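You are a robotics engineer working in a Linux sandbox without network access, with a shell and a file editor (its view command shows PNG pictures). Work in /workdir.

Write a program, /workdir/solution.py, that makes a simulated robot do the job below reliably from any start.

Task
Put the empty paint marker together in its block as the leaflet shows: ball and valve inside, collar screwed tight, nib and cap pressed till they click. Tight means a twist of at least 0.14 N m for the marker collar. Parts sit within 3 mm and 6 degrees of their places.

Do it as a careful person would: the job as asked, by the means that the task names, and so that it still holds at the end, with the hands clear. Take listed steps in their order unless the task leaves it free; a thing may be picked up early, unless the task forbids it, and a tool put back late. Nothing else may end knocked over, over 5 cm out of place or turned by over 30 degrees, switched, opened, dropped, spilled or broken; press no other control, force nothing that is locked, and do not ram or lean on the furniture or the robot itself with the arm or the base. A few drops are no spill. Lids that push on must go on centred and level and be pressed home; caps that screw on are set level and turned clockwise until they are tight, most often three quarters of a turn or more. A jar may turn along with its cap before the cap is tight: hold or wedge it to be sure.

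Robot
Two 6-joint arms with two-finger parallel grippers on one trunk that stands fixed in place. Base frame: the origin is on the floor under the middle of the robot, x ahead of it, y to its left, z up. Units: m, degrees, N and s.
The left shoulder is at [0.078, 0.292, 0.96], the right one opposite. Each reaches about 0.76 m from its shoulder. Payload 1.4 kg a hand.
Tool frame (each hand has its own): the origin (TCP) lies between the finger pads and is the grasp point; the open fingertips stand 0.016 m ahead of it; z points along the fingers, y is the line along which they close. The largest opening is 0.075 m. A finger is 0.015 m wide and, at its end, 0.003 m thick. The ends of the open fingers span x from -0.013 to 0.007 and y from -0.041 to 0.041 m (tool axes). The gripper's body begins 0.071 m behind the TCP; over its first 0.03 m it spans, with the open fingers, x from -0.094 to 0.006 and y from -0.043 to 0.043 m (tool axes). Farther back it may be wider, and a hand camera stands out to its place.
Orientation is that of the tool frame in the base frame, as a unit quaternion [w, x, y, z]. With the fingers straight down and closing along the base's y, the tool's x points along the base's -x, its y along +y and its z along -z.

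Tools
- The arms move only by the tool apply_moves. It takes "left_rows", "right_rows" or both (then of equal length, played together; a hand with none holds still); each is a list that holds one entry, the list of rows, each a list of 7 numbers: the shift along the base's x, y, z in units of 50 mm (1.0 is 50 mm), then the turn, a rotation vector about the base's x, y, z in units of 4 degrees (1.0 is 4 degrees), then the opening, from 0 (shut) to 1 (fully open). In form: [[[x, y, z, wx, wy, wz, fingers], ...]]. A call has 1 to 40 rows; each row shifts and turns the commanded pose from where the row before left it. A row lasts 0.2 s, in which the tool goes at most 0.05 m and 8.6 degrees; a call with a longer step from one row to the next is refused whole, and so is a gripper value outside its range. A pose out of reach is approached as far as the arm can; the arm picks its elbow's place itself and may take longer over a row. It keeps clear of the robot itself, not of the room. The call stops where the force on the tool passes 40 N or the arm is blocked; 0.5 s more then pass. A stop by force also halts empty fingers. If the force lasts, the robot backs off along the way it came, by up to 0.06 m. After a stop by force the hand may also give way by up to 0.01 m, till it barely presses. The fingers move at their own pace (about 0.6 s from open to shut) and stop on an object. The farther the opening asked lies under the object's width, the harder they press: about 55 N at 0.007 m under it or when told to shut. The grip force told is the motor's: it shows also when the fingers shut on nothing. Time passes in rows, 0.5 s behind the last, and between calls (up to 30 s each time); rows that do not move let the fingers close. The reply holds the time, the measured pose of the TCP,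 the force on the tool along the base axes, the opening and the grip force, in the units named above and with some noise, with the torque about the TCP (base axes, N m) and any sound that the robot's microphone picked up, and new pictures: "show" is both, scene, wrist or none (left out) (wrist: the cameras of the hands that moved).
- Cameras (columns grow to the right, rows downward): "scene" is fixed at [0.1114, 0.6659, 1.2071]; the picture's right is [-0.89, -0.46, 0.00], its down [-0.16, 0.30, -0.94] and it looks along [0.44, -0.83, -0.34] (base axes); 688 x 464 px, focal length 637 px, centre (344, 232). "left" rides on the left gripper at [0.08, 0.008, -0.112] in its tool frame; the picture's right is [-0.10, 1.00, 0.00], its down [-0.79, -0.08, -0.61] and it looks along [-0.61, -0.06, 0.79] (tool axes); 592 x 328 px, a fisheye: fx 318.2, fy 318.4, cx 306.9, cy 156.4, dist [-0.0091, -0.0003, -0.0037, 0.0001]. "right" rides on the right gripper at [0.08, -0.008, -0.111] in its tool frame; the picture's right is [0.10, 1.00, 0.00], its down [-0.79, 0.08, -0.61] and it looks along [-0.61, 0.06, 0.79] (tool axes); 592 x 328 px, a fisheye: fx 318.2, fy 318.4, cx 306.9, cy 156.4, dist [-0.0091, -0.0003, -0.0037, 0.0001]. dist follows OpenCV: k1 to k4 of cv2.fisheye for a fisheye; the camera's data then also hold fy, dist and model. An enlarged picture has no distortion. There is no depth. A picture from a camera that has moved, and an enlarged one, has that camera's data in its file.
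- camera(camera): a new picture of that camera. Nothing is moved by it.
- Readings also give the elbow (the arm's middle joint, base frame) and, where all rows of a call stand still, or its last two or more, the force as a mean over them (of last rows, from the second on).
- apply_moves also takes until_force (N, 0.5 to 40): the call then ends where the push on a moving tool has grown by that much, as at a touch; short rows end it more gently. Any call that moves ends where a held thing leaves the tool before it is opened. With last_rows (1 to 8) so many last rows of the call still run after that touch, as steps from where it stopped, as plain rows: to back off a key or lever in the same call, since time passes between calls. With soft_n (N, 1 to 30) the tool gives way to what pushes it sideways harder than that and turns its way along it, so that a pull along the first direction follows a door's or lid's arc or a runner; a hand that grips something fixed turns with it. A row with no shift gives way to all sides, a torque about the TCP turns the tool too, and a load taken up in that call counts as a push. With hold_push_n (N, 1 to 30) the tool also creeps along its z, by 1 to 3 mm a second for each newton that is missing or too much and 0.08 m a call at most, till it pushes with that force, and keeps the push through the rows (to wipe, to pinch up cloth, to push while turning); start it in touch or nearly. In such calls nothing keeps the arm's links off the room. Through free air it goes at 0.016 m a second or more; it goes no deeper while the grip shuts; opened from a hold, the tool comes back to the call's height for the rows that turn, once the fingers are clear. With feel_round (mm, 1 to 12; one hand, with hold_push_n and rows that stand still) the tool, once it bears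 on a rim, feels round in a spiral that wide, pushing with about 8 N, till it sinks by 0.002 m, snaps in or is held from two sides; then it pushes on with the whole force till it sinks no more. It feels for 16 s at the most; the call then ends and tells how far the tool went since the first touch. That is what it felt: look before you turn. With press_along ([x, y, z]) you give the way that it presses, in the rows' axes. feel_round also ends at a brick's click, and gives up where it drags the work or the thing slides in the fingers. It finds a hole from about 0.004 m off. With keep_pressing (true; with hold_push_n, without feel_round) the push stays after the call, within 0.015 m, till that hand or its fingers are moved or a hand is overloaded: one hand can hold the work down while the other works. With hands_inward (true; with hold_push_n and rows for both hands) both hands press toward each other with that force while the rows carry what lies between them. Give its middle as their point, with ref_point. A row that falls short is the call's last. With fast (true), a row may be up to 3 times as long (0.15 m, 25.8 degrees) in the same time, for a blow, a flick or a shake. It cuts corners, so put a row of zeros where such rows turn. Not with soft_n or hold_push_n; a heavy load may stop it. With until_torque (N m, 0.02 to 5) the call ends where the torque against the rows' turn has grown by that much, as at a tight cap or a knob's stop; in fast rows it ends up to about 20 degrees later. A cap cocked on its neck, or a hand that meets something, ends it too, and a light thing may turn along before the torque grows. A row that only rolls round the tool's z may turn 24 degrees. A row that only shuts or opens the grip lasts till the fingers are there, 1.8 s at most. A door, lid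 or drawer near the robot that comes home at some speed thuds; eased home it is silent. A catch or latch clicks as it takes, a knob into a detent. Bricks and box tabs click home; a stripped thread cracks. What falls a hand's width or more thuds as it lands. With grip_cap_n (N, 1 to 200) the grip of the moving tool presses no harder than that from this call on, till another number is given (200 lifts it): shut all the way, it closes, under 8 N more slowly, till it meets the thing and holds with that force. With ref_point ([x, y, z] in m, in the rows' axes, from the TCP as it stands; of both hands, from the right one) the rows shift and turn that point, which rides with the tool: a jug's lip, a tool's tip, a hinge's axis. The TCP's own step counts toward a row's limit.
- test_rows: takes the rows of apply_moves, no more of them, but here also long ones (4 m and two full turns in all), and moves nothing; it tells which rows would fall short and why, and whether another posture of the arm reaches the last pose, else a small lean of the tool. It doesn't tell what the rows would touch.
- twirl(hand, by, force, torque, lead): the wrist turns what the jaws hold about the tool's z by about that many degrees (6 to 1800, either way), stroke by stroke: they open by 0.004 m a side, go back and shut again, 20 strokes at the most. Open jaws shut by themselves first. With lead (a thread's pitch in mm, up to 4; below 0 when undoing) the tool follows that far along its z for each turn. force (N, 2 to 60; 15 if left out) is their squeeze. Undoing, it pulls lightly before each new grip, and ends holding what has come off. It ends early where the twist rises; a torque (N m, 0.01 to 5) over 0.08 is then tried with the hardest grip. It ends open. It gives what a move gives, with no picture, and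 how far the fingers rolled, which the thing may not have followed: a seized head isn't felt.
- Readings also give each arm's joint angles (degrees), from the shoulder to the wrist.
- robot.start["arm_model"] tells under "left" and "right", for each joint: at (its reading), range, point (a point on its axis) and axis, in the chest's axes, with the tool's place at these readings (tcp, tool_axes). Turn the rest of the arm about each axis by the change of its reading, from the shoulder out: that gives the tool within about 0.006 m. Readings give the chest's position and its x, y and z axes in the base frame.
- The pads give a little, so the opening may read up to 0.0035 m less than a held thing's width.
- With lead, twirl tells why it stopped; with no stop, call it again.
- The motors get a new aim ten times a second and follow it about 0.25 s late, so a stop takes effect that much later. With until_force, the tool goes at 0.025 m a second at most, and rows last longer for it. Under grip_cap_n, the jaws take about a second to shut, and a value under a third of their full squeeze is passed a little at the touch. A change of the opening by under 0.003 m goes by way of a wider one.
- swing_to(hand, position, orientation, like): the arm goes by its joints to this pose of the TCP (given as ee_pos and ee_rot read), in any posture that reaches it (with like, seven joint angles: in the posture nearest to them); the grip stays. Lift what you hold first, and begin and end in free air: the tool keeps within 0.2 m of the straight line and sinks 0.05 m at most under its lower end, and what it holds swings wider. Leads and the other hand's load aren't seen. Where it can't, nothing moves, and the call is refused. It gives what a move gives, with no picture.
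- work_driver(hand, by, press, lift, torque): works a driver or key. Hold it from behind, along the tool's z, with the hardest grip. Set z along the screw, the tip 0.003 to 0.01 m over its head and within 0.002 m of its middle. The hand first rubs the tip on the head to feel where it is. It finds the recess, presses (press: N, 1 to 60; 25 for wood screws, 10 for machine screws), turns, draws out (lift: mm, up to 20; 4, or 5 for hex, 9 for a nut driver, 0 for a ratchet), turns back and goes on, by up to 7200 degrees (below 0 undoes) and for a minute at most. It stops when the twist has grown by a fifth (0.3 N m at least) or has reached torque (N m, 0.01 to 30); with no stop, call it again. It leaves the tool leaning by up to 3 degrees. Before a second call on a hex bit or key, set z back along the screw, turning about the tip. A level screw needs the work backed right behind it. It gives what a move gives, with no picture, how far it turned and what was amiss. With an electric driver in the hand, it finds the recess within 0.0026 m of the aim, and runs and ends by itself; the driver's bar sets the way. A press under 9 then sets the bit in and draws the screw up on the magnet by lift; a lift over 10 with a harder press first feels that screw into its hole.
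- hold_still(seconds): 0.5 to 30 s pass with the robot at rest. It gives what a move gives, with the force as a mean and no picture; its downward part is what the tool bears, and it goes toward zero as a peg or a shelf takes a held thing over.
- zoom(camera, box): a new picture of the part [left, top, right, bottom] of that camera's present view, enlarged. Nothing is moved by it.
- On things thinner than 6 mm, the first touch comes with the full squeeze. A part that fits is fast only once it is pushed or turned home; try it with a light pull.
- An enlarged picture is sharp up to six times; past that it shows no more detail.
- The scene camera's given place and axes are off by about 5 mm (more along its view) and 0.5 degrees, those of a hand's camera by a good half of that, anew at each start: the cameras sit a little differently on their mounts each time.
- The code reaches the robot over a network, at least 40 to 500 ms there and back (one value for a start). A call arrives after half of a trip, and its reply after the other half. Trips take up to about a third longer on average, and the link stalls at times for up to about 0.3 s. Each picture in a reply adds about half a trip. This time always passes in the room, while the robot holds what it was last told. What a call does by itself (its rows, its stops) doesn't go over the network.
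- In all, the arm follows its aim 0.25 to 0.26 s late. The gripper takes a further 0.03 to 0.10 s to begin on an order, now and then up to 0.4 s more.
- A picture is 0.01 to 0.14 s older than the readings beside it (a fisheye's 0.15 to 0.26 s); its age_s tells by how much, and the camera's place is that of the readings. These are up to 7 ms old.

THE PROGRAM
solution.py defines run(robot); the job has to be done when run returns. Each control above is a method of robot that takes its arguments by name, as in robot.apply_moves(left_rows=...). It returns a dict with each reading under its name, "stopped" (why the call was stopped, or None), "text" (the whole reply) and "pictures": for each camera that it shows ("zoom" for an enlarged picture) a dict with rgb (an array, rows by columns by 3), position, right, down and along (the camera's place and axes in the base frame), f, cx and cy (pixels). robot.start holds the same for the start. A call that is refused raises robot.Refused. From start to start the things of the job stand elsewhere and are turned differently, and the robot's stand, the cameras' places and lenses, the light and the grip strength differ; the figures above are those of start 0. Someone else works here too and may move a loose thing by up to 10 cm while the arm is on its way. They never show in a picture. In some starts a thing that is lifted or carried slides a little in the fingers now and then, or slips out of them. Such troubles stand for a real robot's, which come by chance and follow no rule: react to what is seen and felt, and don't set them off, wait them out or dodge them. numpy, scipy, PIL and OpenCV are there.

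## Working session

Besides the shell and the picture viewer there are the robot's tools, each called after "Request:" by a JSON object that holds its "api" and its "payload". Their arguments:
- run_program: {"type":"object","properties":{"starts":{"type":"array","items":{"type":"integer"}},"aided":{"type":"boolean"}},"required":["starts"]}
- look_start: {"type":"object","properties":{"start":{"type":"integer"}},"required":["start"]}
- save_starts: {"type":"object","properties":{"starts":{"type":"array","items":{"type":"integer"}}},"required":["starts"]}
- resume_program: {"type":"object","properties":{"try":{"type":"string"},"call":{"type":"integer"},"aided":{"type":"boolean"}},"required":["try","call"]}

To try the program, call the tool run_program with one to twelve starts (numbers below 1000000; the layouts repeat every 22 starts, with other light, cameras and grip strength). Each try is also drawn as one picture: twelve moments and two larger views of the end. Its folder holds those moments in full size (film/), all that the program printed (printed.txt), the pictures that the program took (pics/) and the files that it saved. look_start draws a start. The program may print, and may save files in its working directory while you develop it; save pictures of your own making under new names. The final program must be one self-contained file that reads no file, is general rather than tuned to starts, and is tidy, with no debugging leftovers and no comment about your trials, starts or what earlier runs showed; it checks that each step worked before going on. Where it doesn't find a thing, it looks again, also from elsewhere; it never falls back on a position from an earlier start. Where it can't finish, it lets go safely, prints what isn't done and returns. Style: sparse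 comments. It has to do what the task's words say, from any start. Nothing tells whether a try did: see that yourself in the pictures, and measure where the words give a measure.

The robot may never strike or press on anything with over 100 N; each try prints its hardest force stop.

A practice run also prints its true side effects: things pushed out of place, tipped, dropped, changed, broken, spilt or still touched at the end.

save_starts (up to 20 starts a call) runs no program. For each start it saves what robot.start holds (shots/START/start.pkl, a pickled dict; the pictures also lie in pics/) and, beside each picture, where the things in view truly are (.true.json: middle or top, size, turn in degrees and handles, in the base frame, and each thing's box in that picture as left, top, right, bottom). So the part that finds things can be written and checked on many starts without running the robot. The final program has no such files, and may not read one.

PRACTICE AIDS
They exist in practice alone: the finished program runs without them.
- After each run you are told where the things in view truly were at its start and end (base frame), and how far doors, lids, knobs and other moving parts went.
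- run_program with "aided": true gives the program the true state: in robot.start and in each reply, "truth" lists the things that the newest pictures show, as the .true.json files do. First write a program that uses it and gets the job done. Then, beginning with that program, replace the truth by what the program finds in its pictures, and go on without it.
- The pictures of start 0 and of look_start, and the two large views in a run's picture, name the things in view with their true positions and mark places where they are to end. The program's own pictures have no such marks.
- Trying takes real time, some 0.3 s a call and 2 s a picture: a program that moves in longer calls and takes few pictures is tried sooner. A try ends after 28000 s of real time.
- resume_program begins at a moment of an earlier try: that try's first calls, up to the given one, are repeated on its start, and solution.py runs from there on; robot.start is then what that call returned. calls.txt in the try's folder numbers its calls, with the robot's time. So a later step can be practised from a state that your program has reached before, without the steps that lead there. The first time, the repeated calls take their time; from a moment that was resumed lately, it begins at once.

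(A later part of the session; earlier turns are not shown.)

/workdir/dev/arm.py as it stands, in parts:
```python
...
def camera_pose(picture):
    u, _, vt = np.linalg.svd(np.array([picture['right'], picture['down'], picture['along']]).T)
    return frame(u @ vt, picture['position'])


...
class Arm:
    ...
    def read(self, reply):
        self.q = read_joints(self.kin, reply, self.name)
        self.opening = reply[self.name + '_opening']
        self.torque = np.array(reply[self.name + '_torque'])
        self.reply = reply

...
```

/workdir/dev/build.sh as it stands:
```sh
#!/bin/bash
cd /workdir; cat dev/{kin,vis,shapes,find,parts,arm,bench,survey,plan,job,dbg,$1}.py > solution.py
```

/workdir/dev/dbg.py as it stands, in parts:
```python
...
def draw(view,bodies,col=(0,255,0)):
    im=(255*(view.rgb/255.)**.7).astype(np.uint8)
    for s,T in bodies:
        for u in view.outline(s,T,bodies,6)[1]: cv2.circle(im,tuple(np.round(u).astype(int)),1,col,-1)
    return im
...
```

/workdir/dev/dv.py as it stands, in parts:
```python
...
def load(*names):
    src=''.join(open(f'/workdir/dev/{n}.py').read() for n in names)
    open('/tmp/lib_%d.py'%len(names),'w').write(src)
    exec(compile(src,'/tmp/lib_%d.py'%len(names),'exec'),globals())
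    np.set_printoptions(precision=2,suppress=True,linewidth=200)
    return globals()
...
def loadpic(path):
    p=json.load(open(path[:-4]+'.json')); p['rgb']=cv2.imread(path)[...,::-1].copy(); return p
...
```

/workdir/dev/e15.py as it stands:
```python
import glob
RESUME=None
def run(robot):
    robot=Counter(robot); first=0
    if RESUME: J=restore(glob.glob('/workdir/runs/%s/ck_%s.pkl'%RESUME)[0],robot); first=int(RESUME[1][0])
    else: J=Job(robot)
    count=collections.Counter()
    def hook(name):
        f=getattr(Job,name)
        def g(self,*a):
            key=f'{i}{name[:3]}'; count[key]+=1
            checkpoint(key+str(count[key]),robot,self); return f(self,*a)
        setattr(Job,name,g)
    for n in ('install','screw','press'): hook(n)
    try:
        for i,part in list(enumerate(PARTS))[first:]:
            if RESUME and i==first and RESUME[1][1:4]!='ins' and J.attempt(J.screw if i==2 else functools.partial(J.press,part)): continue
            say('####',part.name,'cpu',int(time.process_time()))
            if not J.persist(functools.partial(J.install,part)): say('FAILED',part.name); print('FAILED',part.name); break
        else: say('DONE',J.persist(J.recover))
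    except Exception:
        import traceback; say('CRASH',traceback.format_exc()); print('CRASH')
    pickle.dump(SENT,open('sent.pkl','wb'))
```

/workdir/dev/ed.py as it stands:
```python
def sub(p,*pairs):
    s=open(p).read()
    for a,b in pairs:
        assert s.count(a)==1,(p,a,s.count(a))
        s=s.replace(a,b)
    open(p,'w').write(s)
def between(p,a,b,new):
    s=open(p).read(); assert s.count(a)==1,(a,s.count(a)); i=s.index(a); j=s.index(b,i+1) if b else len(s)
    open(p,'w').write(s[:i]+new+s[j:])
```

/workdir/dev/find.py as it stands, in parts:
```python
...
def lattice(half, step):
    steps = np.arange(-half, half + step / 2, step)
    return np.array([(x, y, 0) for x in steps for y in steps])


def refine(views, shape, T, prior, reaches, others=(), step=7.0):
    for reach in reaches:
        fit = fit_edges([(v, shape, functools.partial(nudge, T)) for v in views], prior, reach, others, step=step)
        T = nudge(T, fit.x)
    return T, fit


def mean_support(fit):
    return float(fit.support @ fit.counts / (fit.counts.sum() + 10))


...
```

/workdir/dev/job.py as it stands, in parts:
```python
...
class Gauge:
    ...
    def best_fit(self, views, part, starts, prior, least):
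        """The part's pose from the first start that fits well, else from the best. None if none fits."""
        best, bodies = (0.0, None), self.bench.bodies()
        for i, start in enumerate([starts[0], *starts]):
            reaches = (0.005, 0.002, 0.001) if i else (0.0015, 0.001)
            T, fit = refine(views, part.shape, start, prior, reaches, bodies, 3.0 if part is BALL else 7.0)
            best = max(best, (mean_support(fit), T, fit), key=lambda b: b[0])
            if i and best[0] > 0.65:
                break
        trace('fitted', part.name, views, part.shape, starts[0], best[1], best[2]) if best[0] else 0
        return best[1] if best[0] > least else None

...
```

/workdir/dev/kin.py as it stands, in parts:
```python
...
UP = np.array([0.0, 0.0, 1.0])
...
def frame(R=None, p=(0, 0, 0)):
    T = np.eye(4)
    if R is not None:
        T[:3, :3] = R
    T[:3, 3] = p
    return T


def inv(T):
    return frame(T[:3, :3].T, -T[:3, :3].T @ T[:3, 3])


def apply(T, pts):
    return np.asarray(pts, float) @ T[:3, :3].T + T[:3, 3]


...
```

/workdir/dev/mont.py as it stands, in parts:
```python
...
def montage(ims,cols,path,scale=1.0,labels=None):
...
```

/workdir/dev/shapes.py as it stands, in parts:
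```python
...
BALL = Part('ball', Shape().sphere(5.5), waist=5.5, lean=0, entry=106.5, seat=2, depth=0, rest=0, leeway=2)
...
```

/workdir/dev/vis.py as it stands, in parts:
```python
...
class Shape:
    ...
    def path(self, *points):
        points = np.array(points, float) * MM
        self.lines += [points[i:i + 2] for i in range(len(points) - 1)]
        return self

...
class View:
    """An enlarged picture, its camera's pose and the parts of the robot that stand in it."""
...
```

View /workdir/dev/m1.png

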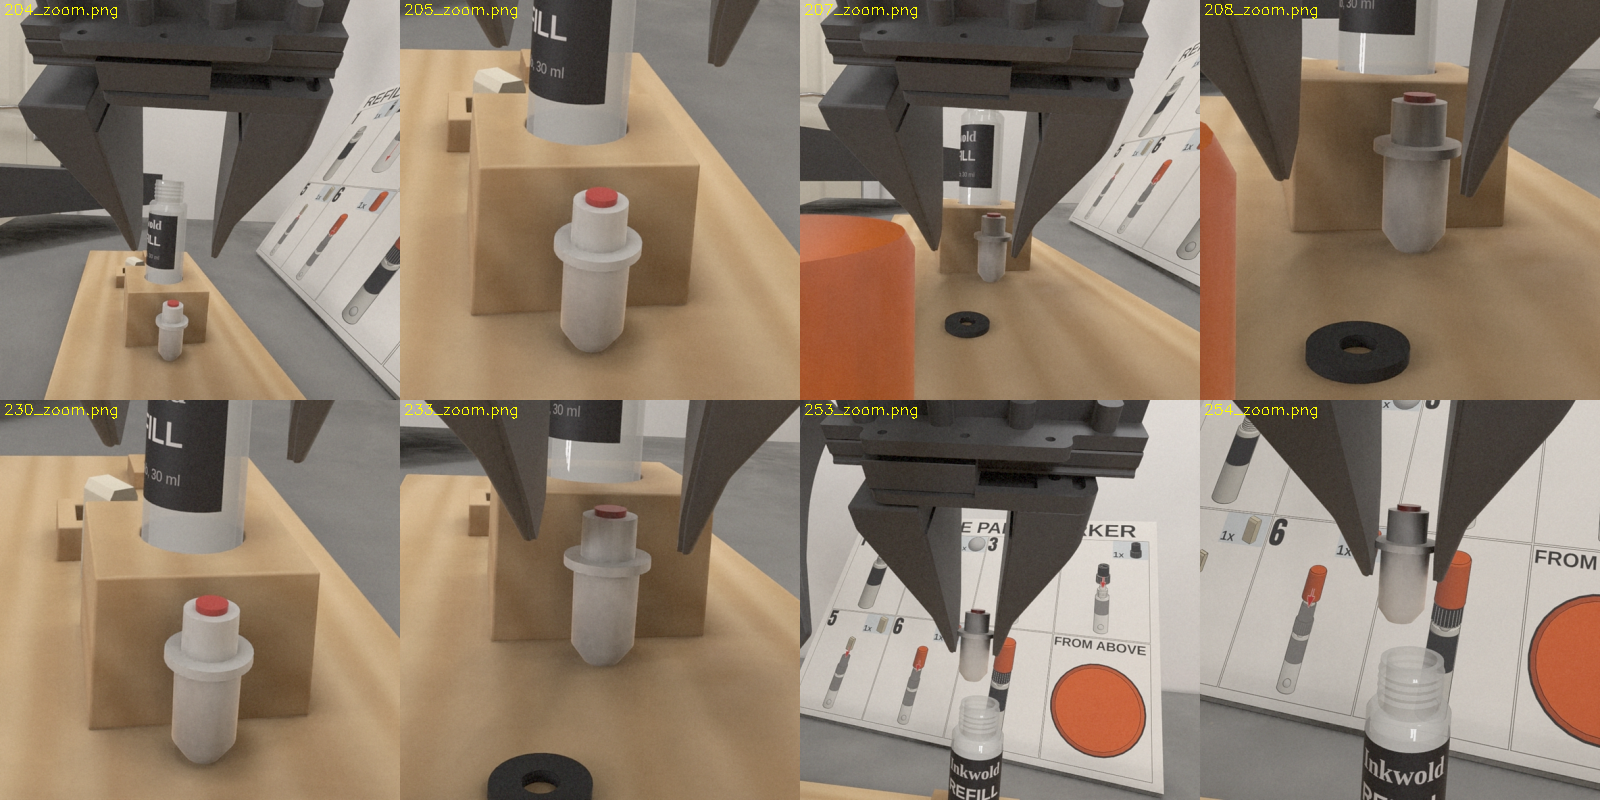

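```bash
cd /workdir && rm -f dev/m1.png; python - <<'E'
import glob,cv2,json,numpy as np,sys
sys.path.insert(0,'dev'); from mont import montage
P=sorted(glob.glob('runs/051_start140/pics/*.png'))
S=[i for i,f in enumerate(P) if (j:=json.load(open(f[:-3]+'json')))['position'][1]>.6]
print([(i,round(json.load(open(P[i][:-3]+'json')).get('f',0))) for i in S])
def K(i):
    j=json.load(open(P[i][:-3]+'json')); R=np.array([j['right'],j['down'],j['along']]); return np.array([[j['f'],0,j['cx']],[0,j['f'],j['cy']],[0,0,1]])@R
ims=[];lab=[]
for a,b in ((45,58),(58,83),(83,97),(97,131)):
    A=cv2.imread(P[a]); B=cv2.warpPerspective(cv2.imread(P[b]),K(a)@np.linalg.inv(K(b)),A.shape[1::-1])
    ims.append(np.uint8(np.clip(128+3*(B.astype(int)-A),0,255))); lab.append(f'{a}-{b}')
montage(ims,2,'dev/m1.png',1,lab)
for i in (93,94,95,96,107,108,109,110): print(i,json.load(open(P[i][:-3]+'json'))['position'],json.load(open(P[i][:-3]+'json'))['along'])
E
```

```text
[]
93 [0.5584, -0.0953, 0.8701] [-0.5399, 0.8335, -0.1173]
94 [0.559, -0.0952, 0.8718] [-0.5394, 0.8338, -0.1178]
95 [0.5431, -0.0831, 0.8132] [-0.5457, 0.831, -0.1074]
96 [0.5431, -0.0831, 0.8133] [-0.5457, 0.831, -0.1074]
107 [0.5536, -0.0955, 0.8713] [-0.5429, 0.832, -0.1134]
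108 [0.5536, -0.0955, 0.8714] [-0.5429, 0.832, -0.1134]
109 [0.5465, -0.0775, 0.825] [-0.5419, 0.8337, -0.1068]
110 [0.5464, -0.0776, 0.825] [-0.5419, 0.8337, -0.1068]
```

View /workdir/dev/m1.png

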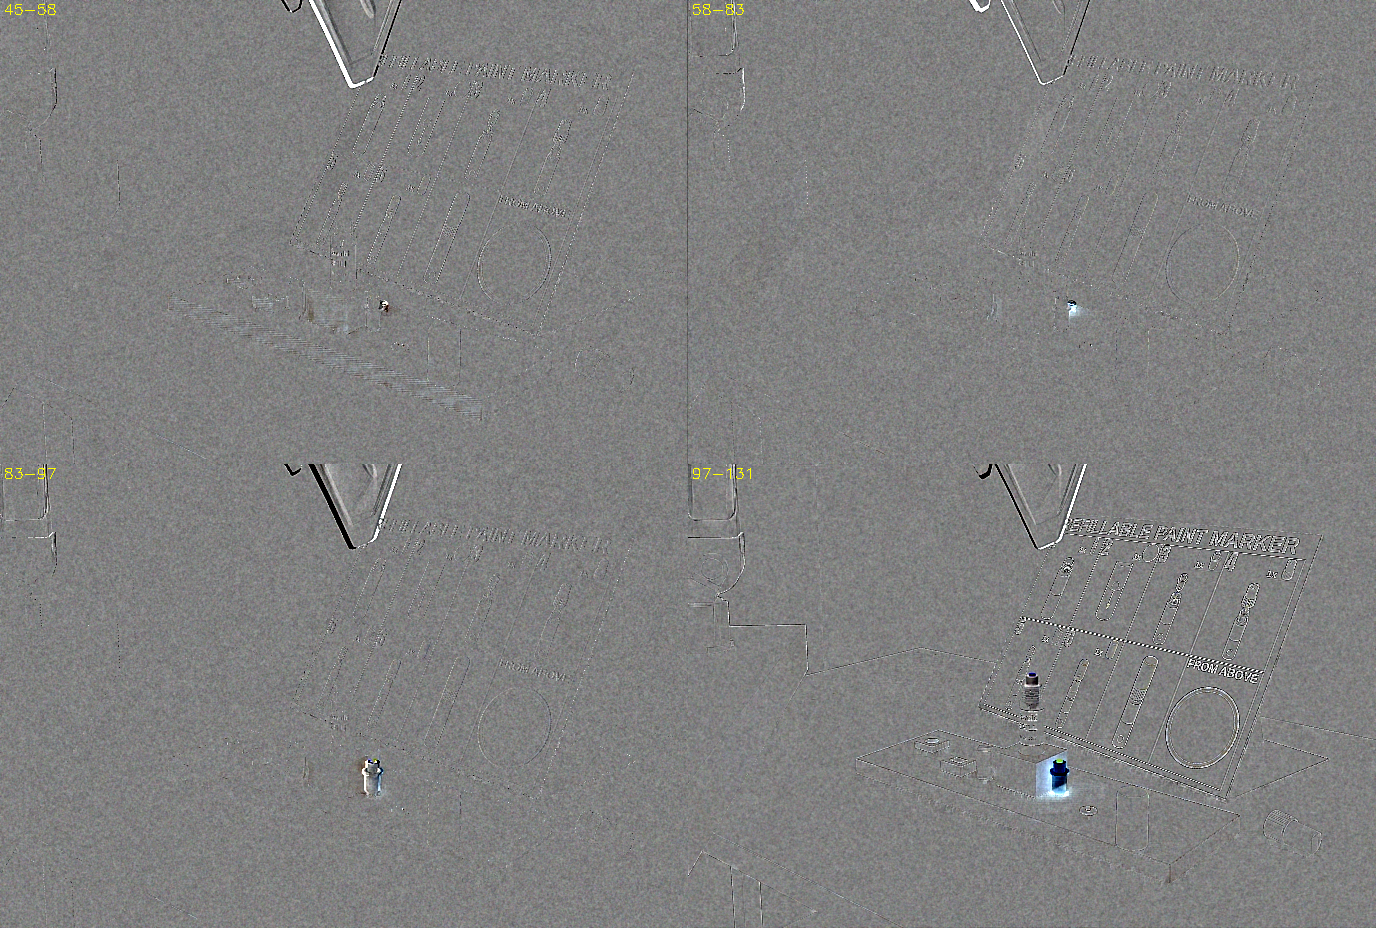

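```bash
cd /workdir && cat dev/plan.py
```

```text
# ---------------------------------------------------------------- choosing grasps

Grasp = collections.namedtuple('Grasp', 'arm hold width gape away')
# Where between the pads a part may be pinched, and what that costs.
PINCHES = (((0, 0, 0.009), 0.0), ((0, 0, 0.0122), 1.0), ((0.0025, 0, 0.0125), 1.5), ((-0.003, 0, 0.0125), 1.5))
TIPS = (0, 0, 0.0105)
TURN_AT, TURN_GAPE = 0.13, 0.033
LEAD = 0.0025 / (2 * math.pi)


def holding(height, yaw, tilt, pinch=PINCHES[0][0]):
    """The tool's pose in the frame of a part that it pinches at that height."""
    return frame(tool_axes(yaw, tilt), height * UP) @ frame(None, -np.array(pinch))


def strain(arm, T):
    """A cost for the posture at a pose: small in the middle of the arm's reach, infinite outside."""
    q = arm.reach(T, 3 * DEG)
    if q is None:
        return math.inf
    failures = sum(np.abs(q - other).max() < 25 * DEG for other in arm.shunned)
    return (6 * DEG / arm.slack(q)) ** 2 + 0.3 * (q[4] - math.pi / 2) ** 2 + 0.15 * q[5] ** 2 + 2.5 * failures


def facings(part):
    return np.arange(0, 360, 90 if part is NIB else 15) * DEG


def level_frame(part, T):
    """The same place, with a round part's x axis turned as far up as it goes."""
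    if part is BALL:
        return frame(None, apply(T, part.waist * UP) - part.waist * UP)
    if part is NIB or abs(T[2, 2]) > 0.9:
        return T
    y = unit(np.cross(T[:3, 2], UP))
    return frame(np.c_[np.cross(y, T[:3, 2]), y, T[:3, 2]], T[:3, 3])


def holds(part, T):
    """(cost, tool pose in the part's frame) of the grasps that leave the part's foot free."""
    base = inv(T) @ level_frame(part, T)
    for yaw, tilt, (pinch, cost) in itertools.product(facings(part), range(-75, 96, 5), PINCHES):
        yield cost + ((tilt - 22) / 45) ** 2, base @ holding(part.waist, yaw, tilt * DEG, pinch)


def handles(part, T):
    """The same for the grasps that only serve to carry it elsewhere."""
    lying = abs(T[2, 2]) < 0.9
    ahead = bearing(T[:3, 2 * lying])
    heights = part.length / 2, part.waist, part.length / 5
    choices = itertools.product(range(0, 360, 90), (0, -10, 10), range(-40, 60, 6), PINCHES)
    for yaw, skew, tilt, (pinch, cost) in choices:
        endwise = lying and yaw % 180 > 0
        for height in heights[:1] if endwise else heights[part is COLLAR:]:
            tool = shifted(holding(0, ahead + (yaw + skew) * DEG, tilt * DEG, pinch), apply(T, height * UP))
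            yield cost + 3 * endwise + abs(skew) / 5, inv(T) @ tool


def girth(part, hold):
    """How wide the part is between the pads."""
    height, endwise = apply(hold, TIPS)[2], abs(hold[2, 1]) > 0.7
    near = [p for p in part.shape.pieces if endwise or p[:, 2].min() - 0.006 < height < p[:, 2].max() + 0.006]
    return float(np.ptp(np.vstack(near) @ hold[:3, 1]))


class Planner:
    def __init__(self, bench):
        self.bench = bench

    @staticmethod
    def way_in(arm, T, width, room):
        """The opening and the shift with which the hand can come to a grasp, and a cost for tightness."""
        def leeway(shift, gape):
            pose = shifted(T, shift)
            q = arm.reach(pose, 2 * DEG)
            if q is None:
                return 0.0
            spheres = arm.spheres(q, gape, pose=pose)
            spheres[:, 3] += np.clip(0.1 * (np.linalg.norm(spheres[:, :3] - T[:3, 3], axis=1) - 0.03), 0, 0.006)
            things, floor, _ = room(spheres)
            return things * (things > 0.0015 and floor > 0.0003)

        for spare in (0.016, 0.01, 0.006):
            gape = min(width + spare, FULL)
            there = leeway(np.zeros(3), gape)
            for way in (unit(UP - T[:3, 2]), UP, -T[:3, 2]) if there else ():
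                away = 0.06 / max(way[2], 0.6) * way
                least = min(there, *(leeway(k * away, gape) for k in (0.18, 0.45, 1)))
                if least:
                    return gape, away, 0.004 / min(least, 0.01) + (0.016 / spare - 1) * 1.5
        return None

    @staticmethod
    def best(options, check):
        """The cheapest of (cost, ...) options once check has added its own cost or refused."""
        best = math.inf, None
        for cost, *option in sorted(options, key=lambda o: o[0])[:1500]:
            if cost + 0.4 >= best[0]:
                break
            extra, result = check(*option) or (math.inf, None)
            best = min(best, (cost + extra, result), key=lambda b: b[0])
        return best

    def goals(self, part):
        """Poses in which the part enters the marker."""
        base = self.bench.base(part)
        return [base @ level(0, 0, part.entry, yaw * DEG) for yaw in range(0, 360, 180 if part is NIB else 15)]

    def delivery(self, arm, part, hold, room):
        def check(goal):
            least = 1.0
            for rise in (0, part.hover + 0.018, -min(part.entry - part.seat, part.waist)):
                q = arm.reach(shifted(goal @ hold, rise * UP), 2 * DEG)
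                if q is None:
                    return None
                least = min(least, *room(arm.spheres(q, 0.04)))
            return (0.008 / min(least, 0.02), goal) if least > 0.008 else None
        return self.best([(strain(arm, shifted(goal @ hold, 0.01 * UP)), goal) for goal in self.goals(part)], check)

    def usable(self, T, candidates):
        """Those grasps, for either arm, in which the hand points down and stays above the table."""
        hand = hand_spheres(30, 0)
        for cost, hold in candidates:
            tool = T @ hold
            downward = tool[2, 2] < -0.3 and abs(tool[2, 1]) < 0.6
            if downward and (apply(tool, hand[:, :3])[:, 2] - hand[:, 3]).min() > self.bench.table:
                yield from ((cost + 8 * tool[2, 1] ** 2, arm, hold) for arm in self.bench.arms)

    def deliverable(self, part, T):
        """The grasps on a part that rests like this with which it could be put in."""
        bench, known, options = self.bench, {}, []
        beside = {arm: bench.obstacles(arm, [part, BARREL, *bench.fitted], False) for arm in bench.arms}
        for cost, arm, hold in self.usable(T, holds(part, T)):
            key = arm, *hold[2, :3].round(2), *hold[0, :3].round(2) * (part is NIB)
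            if key not in known:
                known[key] = self.delivery(arm, part, hold, beside[arm])[0]
            if known[key] < math.inf:
                options.append((cost + known[key], arm, hold))
        return options

    def choose(self, part, T, options):
        """The cost of the best grasp among the options that the hand can get to, and that grasp."""
        rooms = {arm: self.bench.obstacles(arm, [part], False) for arm in self.bench.arms}

        def check(arm, hold):
            width = girth(part, hold)
            way = self.way_in(arm, T @ hold, width, rooms[arm])
            eye = apply(T @ hold, arm.mount[:3, 3])
            blind = self.bench.hidden(eye, apply(T, part.middle), self.bench.bodies([part]))
            return way and (way[2] + 4 * blind, Grasp(arm, hold, width, *way[:2]))
        return self.best([(cost + strain(arm, T @ hold), arm, hold) for cost, arm, hold in options], check)

    def free_spots(self, part):
        bench = self.bench
        room = bench.obstacles(bench.arms[0], [part], False)
        for x, y in itertools.product(np.arange(-0.32, 0.33, 0.04), (-0.16, -0.135, -0.11, -0.025, 0.025)):
            floor = floor_at(lattice(0.035, 0.035) + (x, y, 0))
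            spot = apply(bench.board, (x, y, floor[0]))
            if np.ptp(floor) == 0 and room(np.array([[*spot, 0.03]]))[0] > 0.025:
                yield spot

    def detour(self, part, T, onward):
        """A grasp on a part, a new place where one of the onward grasps is easy, and the way to set it down there."""
        carries = list(self.usable(T, handles(part, T)))
        anchor = np.r_[apply(T, part.middle)[:2], part.shape.lowest(T)]
        places = [level(*spot, yaw * DEG) @ shifted(T, -anchor)
                  for spot in self.free_spots(part) for yaw in range(0, 360, 20)]
        likely = sorted(onward, key=lambda o: o[0])[:20]
        firsts = [self.choose(part, T, [c for c in carries if c[1] is arm]) for arm in self.bench.arms]
        for _, grasp in sorted(firsts, key=lambda f: f[0]):
            def check(place):
                landing = self.choose(part, place, [(0, grasp.arm, grasp.hold)])[1]
                return landing and self.choose(part, place, likely)[1] and (0, (grasp, place, landing))
            options = [(strain(grasp.arm, place @ grasp.hold), place) for place in places] if grasp and likely else []
            options = [(0.5 * cost + min(c + strain(arm, place @ hold) for c, arm, hold in likely), place)
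                       for cost, place in options if cost < math.inf]
            plan = self.best(options, check)[1]
            if plan:
                return plan
        return None

    def postures(self, arm, poses, opening):
        """For each pose (cost, the arm's spheres), or None where it is out of reach or too near to something."""
        room = self.bench.obstacles(arm, [BARREL, *self.bench.fitted], False)
        for T in poses:
            cost = strain(arm, T)
            spheres = arm.spheres(arm.reach(T, 0), opening) if cost < 5 else None
            yield (cost, spheres) if cost < 5 and room(spheres).min() > 0.006 else None

    def twist(self):
        """Who holds the barrel and how, and who turns the collar: at which tilt, from which yaw to which."""
        barrel, yaws, options = self.bench.barrel, np.arange(-130, 131, 10) * DEG, []
        grips = [holding(height * MM, yaw * DEG, tilt * DEG, TIPS)
                 for height in (50, 62, 72) for yaw in range(0, 360, 6) for tilt in (-70, -62, -54, -47, 70, 77)]
        for turner in self.bench.arms:
            holder = turner.mate
            ahead = bearing(barrel[:3, 3] - turner.kin.point[0]) - bearing(barrel[:3, 0])
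            turns = {}
            for tilt in np.array([-30, -15, 0, 15, 30, 45, 57, 68, 78]) * DEG:
                poses = [barrel @ holding(TURN_AT, yaw, tilt, TIPS) for yaw in ahead + yaws]
                turns[tilt] = list(self.postures(turner, poses, TURN_GAPE))
            fronts = self.postures(holder, [barrel @ T for T in grips], 0.027)
            backs = self.postures(holder, [barrel @ shifted(T, -0.035 * T[:3, 2]) for T in grips], 0.042)
            for T, front, back in zip(grips, fronts, backs):
                for tilt, stances in turns.items() if front and back else ():
                    run = []
                    for yaw, stance in zip(ahead + yaws, stances):
                        room = spacing(stance[1], front[1]) if stance else 0
                        run = run[-11:] + [stance[0] + (0.02 / room) ** 2] if room > 0.007 else []
                        for n in range(3, len(run) + 1):
                            cost = 12 / (n - 1) + sum(run[-n:]) / n + 0.5 * front[0] + abs(tilt)
                            options.append((cost, holder, T, turner, tilt, yaw, yaw - (n - 1) * 10 * DEG))
        if not options:
            raise Trouble('found no way to hold the barrel while the collar is turned')
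        trace('note', 'twist cost', min(o[0] for o in options))
        return min(options, key=lambda o: o[0])[1:]

    def pressing(self, part):
        """The grasp on a part in the marker with which an arm gives way least as it presses down."""
        bench, options = self.bench, []
        T = bench.barrel @ bench.fitted[part]
        for arm, yaw, tilt in itertools.product(bench.arms, facings(part), range(-30, 55, 3)):
            hold = holding(part.waist, yaw, tilt * DEG)
            q = arm.reach(T @ hold, 3 * DEG)
            if q is not None and arm.reach(shifted(T @ hold, 0.03 * UP), 4 * DEG) is not None:
                give = 25 * arm.effort(q, T[:3, 3]) / (10 * DEG)
                options.append((2 * give[3:] @ give[3:] + strain(arm, T @ hold), arm, hold, girth(part, hold)))
        rooms = {arm: bench.obstacles(arm, [BARREL, *bench.fitted], False) for arm in bench.arms}

        def check(arm, hold, width):
            if rooms[arm](arm.spheres(arm.reach(T @ hold, 0), width + 0.012)).min() > 0.01:
                return 0, Grasp(arm, hold, width, width + 0.012, 0.03 * UP)
        return self.best(options, check)[1]
```

```bash
cd /workdir && sed -n '/^class View/,/def outline/p' dev/vis.py; cat > dev/t29.py <<'E'
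exec(open('/workdir/dev/t5.py').read())
P=sorted(glob.glob('/workdir/runs/051_start140/pics/*.png'))
ims=[]
for i in (56,76,78,80):
    p=loadpic(P[i]); C=camera_pose(p); v=View(p,C,[])
    best=max(((mean_support((r:=refine([v],BALL.shape,frame(None,apply(C,d+(0,0,.146))-.0055*UP),[.001]*3+[1e-4]*3,(.002,.001),step=3.))[1]),tuple(d),r[0]) for d in lattice(.006,.002)),key=lambda b:b[0])
    print(i,best[0],apply(inv(C),apply(best[2],BALL.middle))*1000)
    ims.append(cv2.resize(draw(v,[(BALL.shape,best[2])])[196:396,196:396][::-1,::-1],None,fx=2,fy=2))
montage(ims,4,'/workdir/dev/m1.png',1,['']*4)
E
rm dev/m1.png; python dev/t29.py
```

```text
class View:
    """An enlarged picture, its camera's pose and the parts of the robot that stand in it."""

    def __init__(self, picture, pose, screens=()):
        self.rgb = picture['rgb']
        self.f, self.centre = picture['f'], np.array([picture['cx'], picture['cy']]) - 0.5
        self.size = np.array(self.rgb.shape[1::-1])
        self.soft = cv2.GaussianBlur(self.rgb.astype(np.float32), (0, 0), 0.8)
        self.pose, self.known, self.tints = pose, False, None
        self.screens = [(shape, inv(pose) @ T, grow) for shape, T, grow in screens]

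    def pixels(self, local):
        return local[..., :2] / np.maximum(local[..., 2:], 0.01) * self.f + self.centre

    def project(self, points):
        return self.pixels(apply(inv(self.pose), points))

    def scale(self, point):
        return self.f / max(apply(inv(self.pose), point)[2], 0.03)

    def inside(self, uv, margin=3):
        return ((uv > margin) & (uv < self.size - 1 - margin)).all(-1)

    @staticmethod
    def sample(image, uv):
        flat = np.float32(uv).reshape(-1, uv.shape[-2], 2)
        out = cv2.remap(image, flat, None, cv2.INTER_LINEAR, borderMode=cv2.BORDER_REPLICATE)
        return out.reshape(uv.shape[:-1] + image.shape[2:])

    def mask(self, bodies):
        """1 in the pixels that the bodies cover."""
        mask = np.zeros(self.size[::-1], np.float32)
        for shape, T in bodies:
            for points in shape.pieces:
                local = apply(inv(self.pose) @ T, points)
                ahead = local[:, 2] > 0.02
                a, b = local[ahead, None], local[~ahead]
                cuts = a + (b - a) * (a[..., 2:] - 0.02) / (a[..., 2:] - b[:, 2:])
                if ahead.any():
                    uv = self.pixels(np.vstack([local[ahead], cuts.reshape(-1, 3)]))
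                    cv2.fillConvexPoly(mask, cv2.convexHull(np.int32(uv.round())), 1)
        return mask

    def sees(self, points, bodies=()):
        seen = self.inside(self.project(points))
        screens = [(s, self.pose @ T, grow) for s, T, grow in self.screens]
        for shape, T, grow in screens + [(s, T, -0.00012) for s, T in bodies]:
            back = inv(T)
            seen[seen] = ~shape.hides(apply(back, self.pose[:3, 3]), apply(back, points[seen]), grow)
        return seen

    def outline(self, shape, T, others=(), step=7.0):
56 0.3349739505308029 [ -0.67  -6.42 147.03]
76 0.2956628025108389 [ -0.61  -2.73 146.14]
78 0.29807458915174323 [ -0.66  -2.79 146.18]
80 0.29565088946237716 [ -0.14  -2.84 146.14]
```

View /workdir/dev/m1.png

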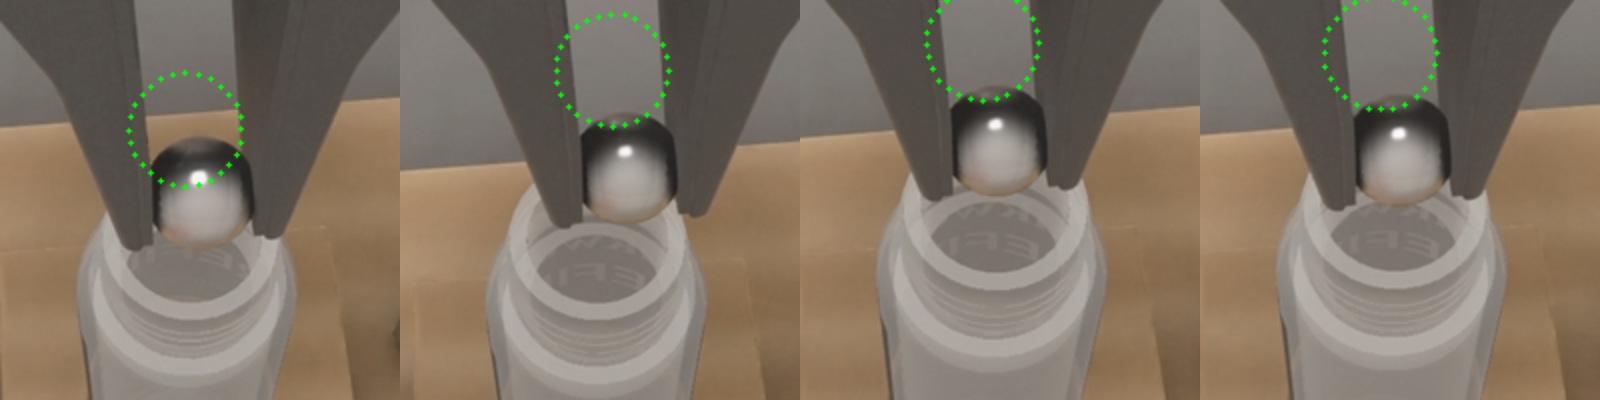

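```bash
cd /workdir && cp solution.py dev/final_051.py && sed 's/list(enumerate(PARTS))\[first:\]/list(enumerate(PARTS))[first:1]/' dev/e15.py > dev/e20.py && dev/build.sh e20
```

```text
(no output)
```

Request:
{"api": "run_program", "payload": {"starts": [140,8,30], "aided": true}}

```text
start 140: the program ran to its end; ended at 263 s after 112 calls; force stops 0; side effects: none; picture: runs/052_start140/film.png
truly, at the start (base frame, m): marker valve middle [0.465, 0.044, 0.775], turned -134.0 degrees; marker collar middle [0.663, -0.058, 0.753], turned -117.0 degrees; felt nib middle [0.392, 0.093, 0.775], turned -17.0 degrees; jumbo marker cap middle [0.511, -0.075, 0.782], turned 5.0 degrees; empty marker barrel middle [0.438, 0.071, 0.81], turned -45.0 degrees; marker filling board middle [0.438, 0.071, 0.767], turned -45.0 degrees; paint marker leaflet middle [0.595, 0.27, 0.873], turned -56.0 degrees
truly, at the end (base frame, m): mixing ball middle [0.439, 0.072, 0.766], turned 100.0 degrees; marker valve middle [0.465, 0.044, 0.775], turned -134.0 degrees; marker collar middle [0.663, -0.058, 0.753], turned -117.0 degrees; felt nib middle [0.392, 0.093, 0.775], turned -17.0 degrees; jumbo marker cap middle [0.511, -0.075, 0.782], turned 5.0 degrees; paint marker leaflet middle [0.595, 0.27, 0.873], turned -56.0 degrees; empty marker barrel middle [0.438, 0.071, 0.81], turned -45.0 degrees; marker filling board middle [0.438, 0.071, 0.767], turned -45.0 degrees

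start 8: the program ran to its end; ended at 237 s after 103 calls; force stops 0; side effects: none; picture: runs/052_start8/film.png
truly, at the start (base frame, m): marker valve middle [0.465, 0.044, 0.775], turned -134.0 degrees; marker collar middle [0.663, -0.057, 0.753], turned -117.0 degrees; felt nib middle [0.392, 0.093, 0.775], turned -17.0 degrees; jumbo marker cap middle [0.511, -0.075, 0.782], turned 5.0 degrees; empty marker barrel middle [0.438, 0.071, 0.81], turned -45.0 degrees; marker filling board middle [0.438, 0.071, 0.767], turned -45.0 degrees; paint marker leaflet middle [0.595, 0.27, 0.873], turned -56.0 degrees
truly, at the end (base frame, m): mixing ball middle [0.438, 0.07, 0.766], turned 102.0 degrees; marker valve middle [0.465, 0.044, 0.775], turned -134.0 degrees; marker collar middle [0.663, -0.057, 0.753], turned -117.0 degrees; felt nib middle [0.392, 0.093, 0.775], turned -17.0 degrees; jumbo marker cap middle [0.511, -0.075, 0.782], turned 5.0 degrees; paint marker leaflet middle [0.595, 0.27, 0.873], turned -56.0 degrees; empty marker barrel middle [0.438, 0.071, 0.81], turned -45.0 degrees; marker filling board middle [0.438, 0.071, 0.767], turned -45.0 degrees

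start 30: the program ran to its end; ended at 203 s after 105 calls; force stops 0; side effects: none; picture: runs/052_start30/film.png
truly, at the start (base frame, m): mixing ball middle [0.481, 0.095, 0.763], turned -64.0 degrees; marker valve middle [0.465, 0.044, 0.775], turned -134.0 degrees; marker collar middle [0.663, -0.057, 0.753], turned -117.0 degrees; felt nib middle [0.392, 0.093, 0.775], turned -17.0 degrees; jumbo marker cap middle [0.511, -0.075, 0.782], turned 5.0 degrees; empty marker barrel middle [0.438, 0.071, 0.81], turned -45.0 degrees; marker filling board middle [0.438, 0.071, 0.767], turned -45.0 degrees; paint marker leaflet middle [0.595, 0.27, 0.873], turned -56.0 degrees
truly, at the end (base frame, m): mixing ball middle [0.438, 0.071, 0.766], turned 102.0 degrees; marker valve middle [0.465, 0.044, 0.775], turned -134.0 degrees; marker collar middle [0.663, -0.057, 0.753], turned -117.0 degrees; felt nib middle [0.392, 0.093, 0.775], turned -17.0 degrees; jumbo marker cap middle [0.511, -0.075, 0.782], turned 5.0 degrees; paint marker leaflet middle [0.595, 0.27, 0.873], turned -56.0 degrees; empty marker barrel middle [0.438, 0.071, 0.81], turned -45.0 degrees; marker filling board middle [0.438, 0.071, 0.767], turned -45.0 degrees
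```

```bash
cd /workdir && for s in 140 8 30; do sed -n '/^pick/,$p' runs/052_start$s/log.txt | cut -c1-170; done; cat > dev/t29.py <<'E'
exec(open('/workdir/dev/t5.py').read())
P=sorted(glob.glob('/workdir/runs/051_start140/pics/*.png'))
ims=[]
for i in (56,76,78,80):
    p=loadpic(P[i]); C=camera_pose(p); v=View(p,C,[])
    best=max(((mean_support((r:=refine([v],BALL.shape,frame(None,apply(C,d+(0,-.012,.146))-.0055*UP),[.001]*3+[1e-4]*3,(.002,.001),step=3.))[1]),tuple(d),r[0]) for d in lattice(.006,.002)),key=lambda b:b[0])
    print(i,best[0],apply(inv(C),apply(best[2],BALL.middle))*1000,p['position'],p['along'],p['f'])
E
python dev/t29.py
```

```text
pick ball left [ 0.17  0.   -0.98  0.02] (0.010939740849060893, 0.026939740849060895, array([0.  , 0.  , 0.06]))
fit 1 recheck [ 0.09 -0.09  0.01  0.    0.   -0.  ] 0.828328672700287 0
reg left [0.9] [63.] [ 1.78  1.23  0.61 -0.58 -3.15  3.14]
fit 2 recheck [ 0.19  0.03  0.01 -0.    0.   -0.  ] 0.8039530251743252 0
settled 7 [-0.73  0.22  0.22  6.54  9.98 -1.42]
gripped ball 0.0094
reg left [0.94] [249.] [ 0.41  1.92 -2.5  -0.79  5.33  3.42]
watch [ 0.08  0.1   0.   -0.95  0.43 -0.  ] [0.64] [True]
fit 3 ball [-0.62 -0.08 -0.43  0.   -0.    0.  ] [0.87] [20.]
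watch [ 0.24  0.06  0.   -1.6  -1.51 -0.  ] [0.65] [True]
fit 4 ball [ 0.09  0.06 -0.07 -0.    0.    0.  ] [0.9] [21.]
aimed [-0.25  1.03  1.28]
REPLY 239.9 ['heard: thud']
reg left [0.96] [179.] [ 0.65 -0.62  1.52 -1.93 -7.03 -0.69]
peek 0.8513198252976629
DONE True
pick ball left [ 0.09  0.   -1.    0.02] (0.01093974084905626, 0.02693974084905626, array([0.  , 0.  , 0.06]))
fit 1 recheck [ 0.05 -0.03  0.01 -0.   -0.   -0.  ] 0.8437322041313253 0
fit 2 recheck [ 0.11  0.02  0.01 -0.   -0.   -0.  ] 0.7578444264941122 0
gripped ball 0.0098
reg left [0.91] [212.] [ 0.26  1.24 -2.37 -0.12  7.07  4.84]
watch [ 0.05  0.09  0.    0.24 -0.43 -0.  ] [0.66] [True]
fit 3 ball [ 0.37  0.64  0.03 -0.    0.    0.  ] [0.91] [25.]
watch [ 0.09  0.04  0.    0.01 -0.99 -0.  ] [0.65] [True]
fit 4 ball [ 0.13 -0.22 -0.33  0.    0.   -0.  ] [0.93] [25.]
aimed [ 0.03 -0.54  1.09]
REPLY 218.7 ['heard: thud']
peek 0.8346376298127188
DONE True
pick ball left [ 0.09  0.   -1.    0.02] (0.010939740849061855, 0.026939740849061856, array([0.  , 0.  , 0.06]))
fit 1 recheck [ 0.04  0.16 -0.   -0.    0.    0.  ] 0.8493828404581474 0
fit 2 recheck [ 0.13 -0.03 -0.    0.    0.    0.  ] 0.85821889663512 0
gripped ball 0.0099
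reg left [0.92] [218.] [ 0.86  0.86 -2.44 -1.24  6.56  3.12]
watch [ 0.12 -0.03  0.   -1.64 -0.65  0.  ] [0.67] [True]
fit 3 ball [ 0.52  0.56 -0.03 -0.    0.    0.  ] [0.91] [25.]
watch [ 0.16  0.    0.   -1.   -1.76 -0.  ] [0.65] [True]
fit 4 ball [-0.48  0.   -0.75 -0.   -0.    0.  ] [0.92] [25.]
aimed [-0.54  0.    0.69]
REPLY 180.9 ['heard: thud']
peek 0.8508709400779667
DONE True
56 0.665681392790133 [ -2.11 -12.64 146.72] [0.4951, 0.1179, 1.0091] [-0.4291, -0.269, -0.8623] 747.8
76 0.609278111914185 [ -1.79 -12.39 145.95] [0.499, 0.1257, 1.0048] [-0.4751, -0.3193, -0.8199] 744.8
78 0.6367436561820761 [ -1.91 -12.41 147.16] [0.4996, 0.123, 0.9972] [-0.4768, -0.3182, -0.8194] 743.1
80 0.6045637469919556 [ -1.96 -12.43 147.47] [0.4996, 0.1233, 0.9986] [-0.4707, -0.3149, -0.8241] 749.1
```

```bash
cd /workdir && python - <<'E'
import sys; sys.path.insert(0,'/workdir/dev')
from ed import sub
sub('/workdir/dev/job.py',('3.0 if part is BALL else 7.0','1.5 if part is BALL else 7.0'))
E
dev/build.sh e15
```

```text
(no output)
```

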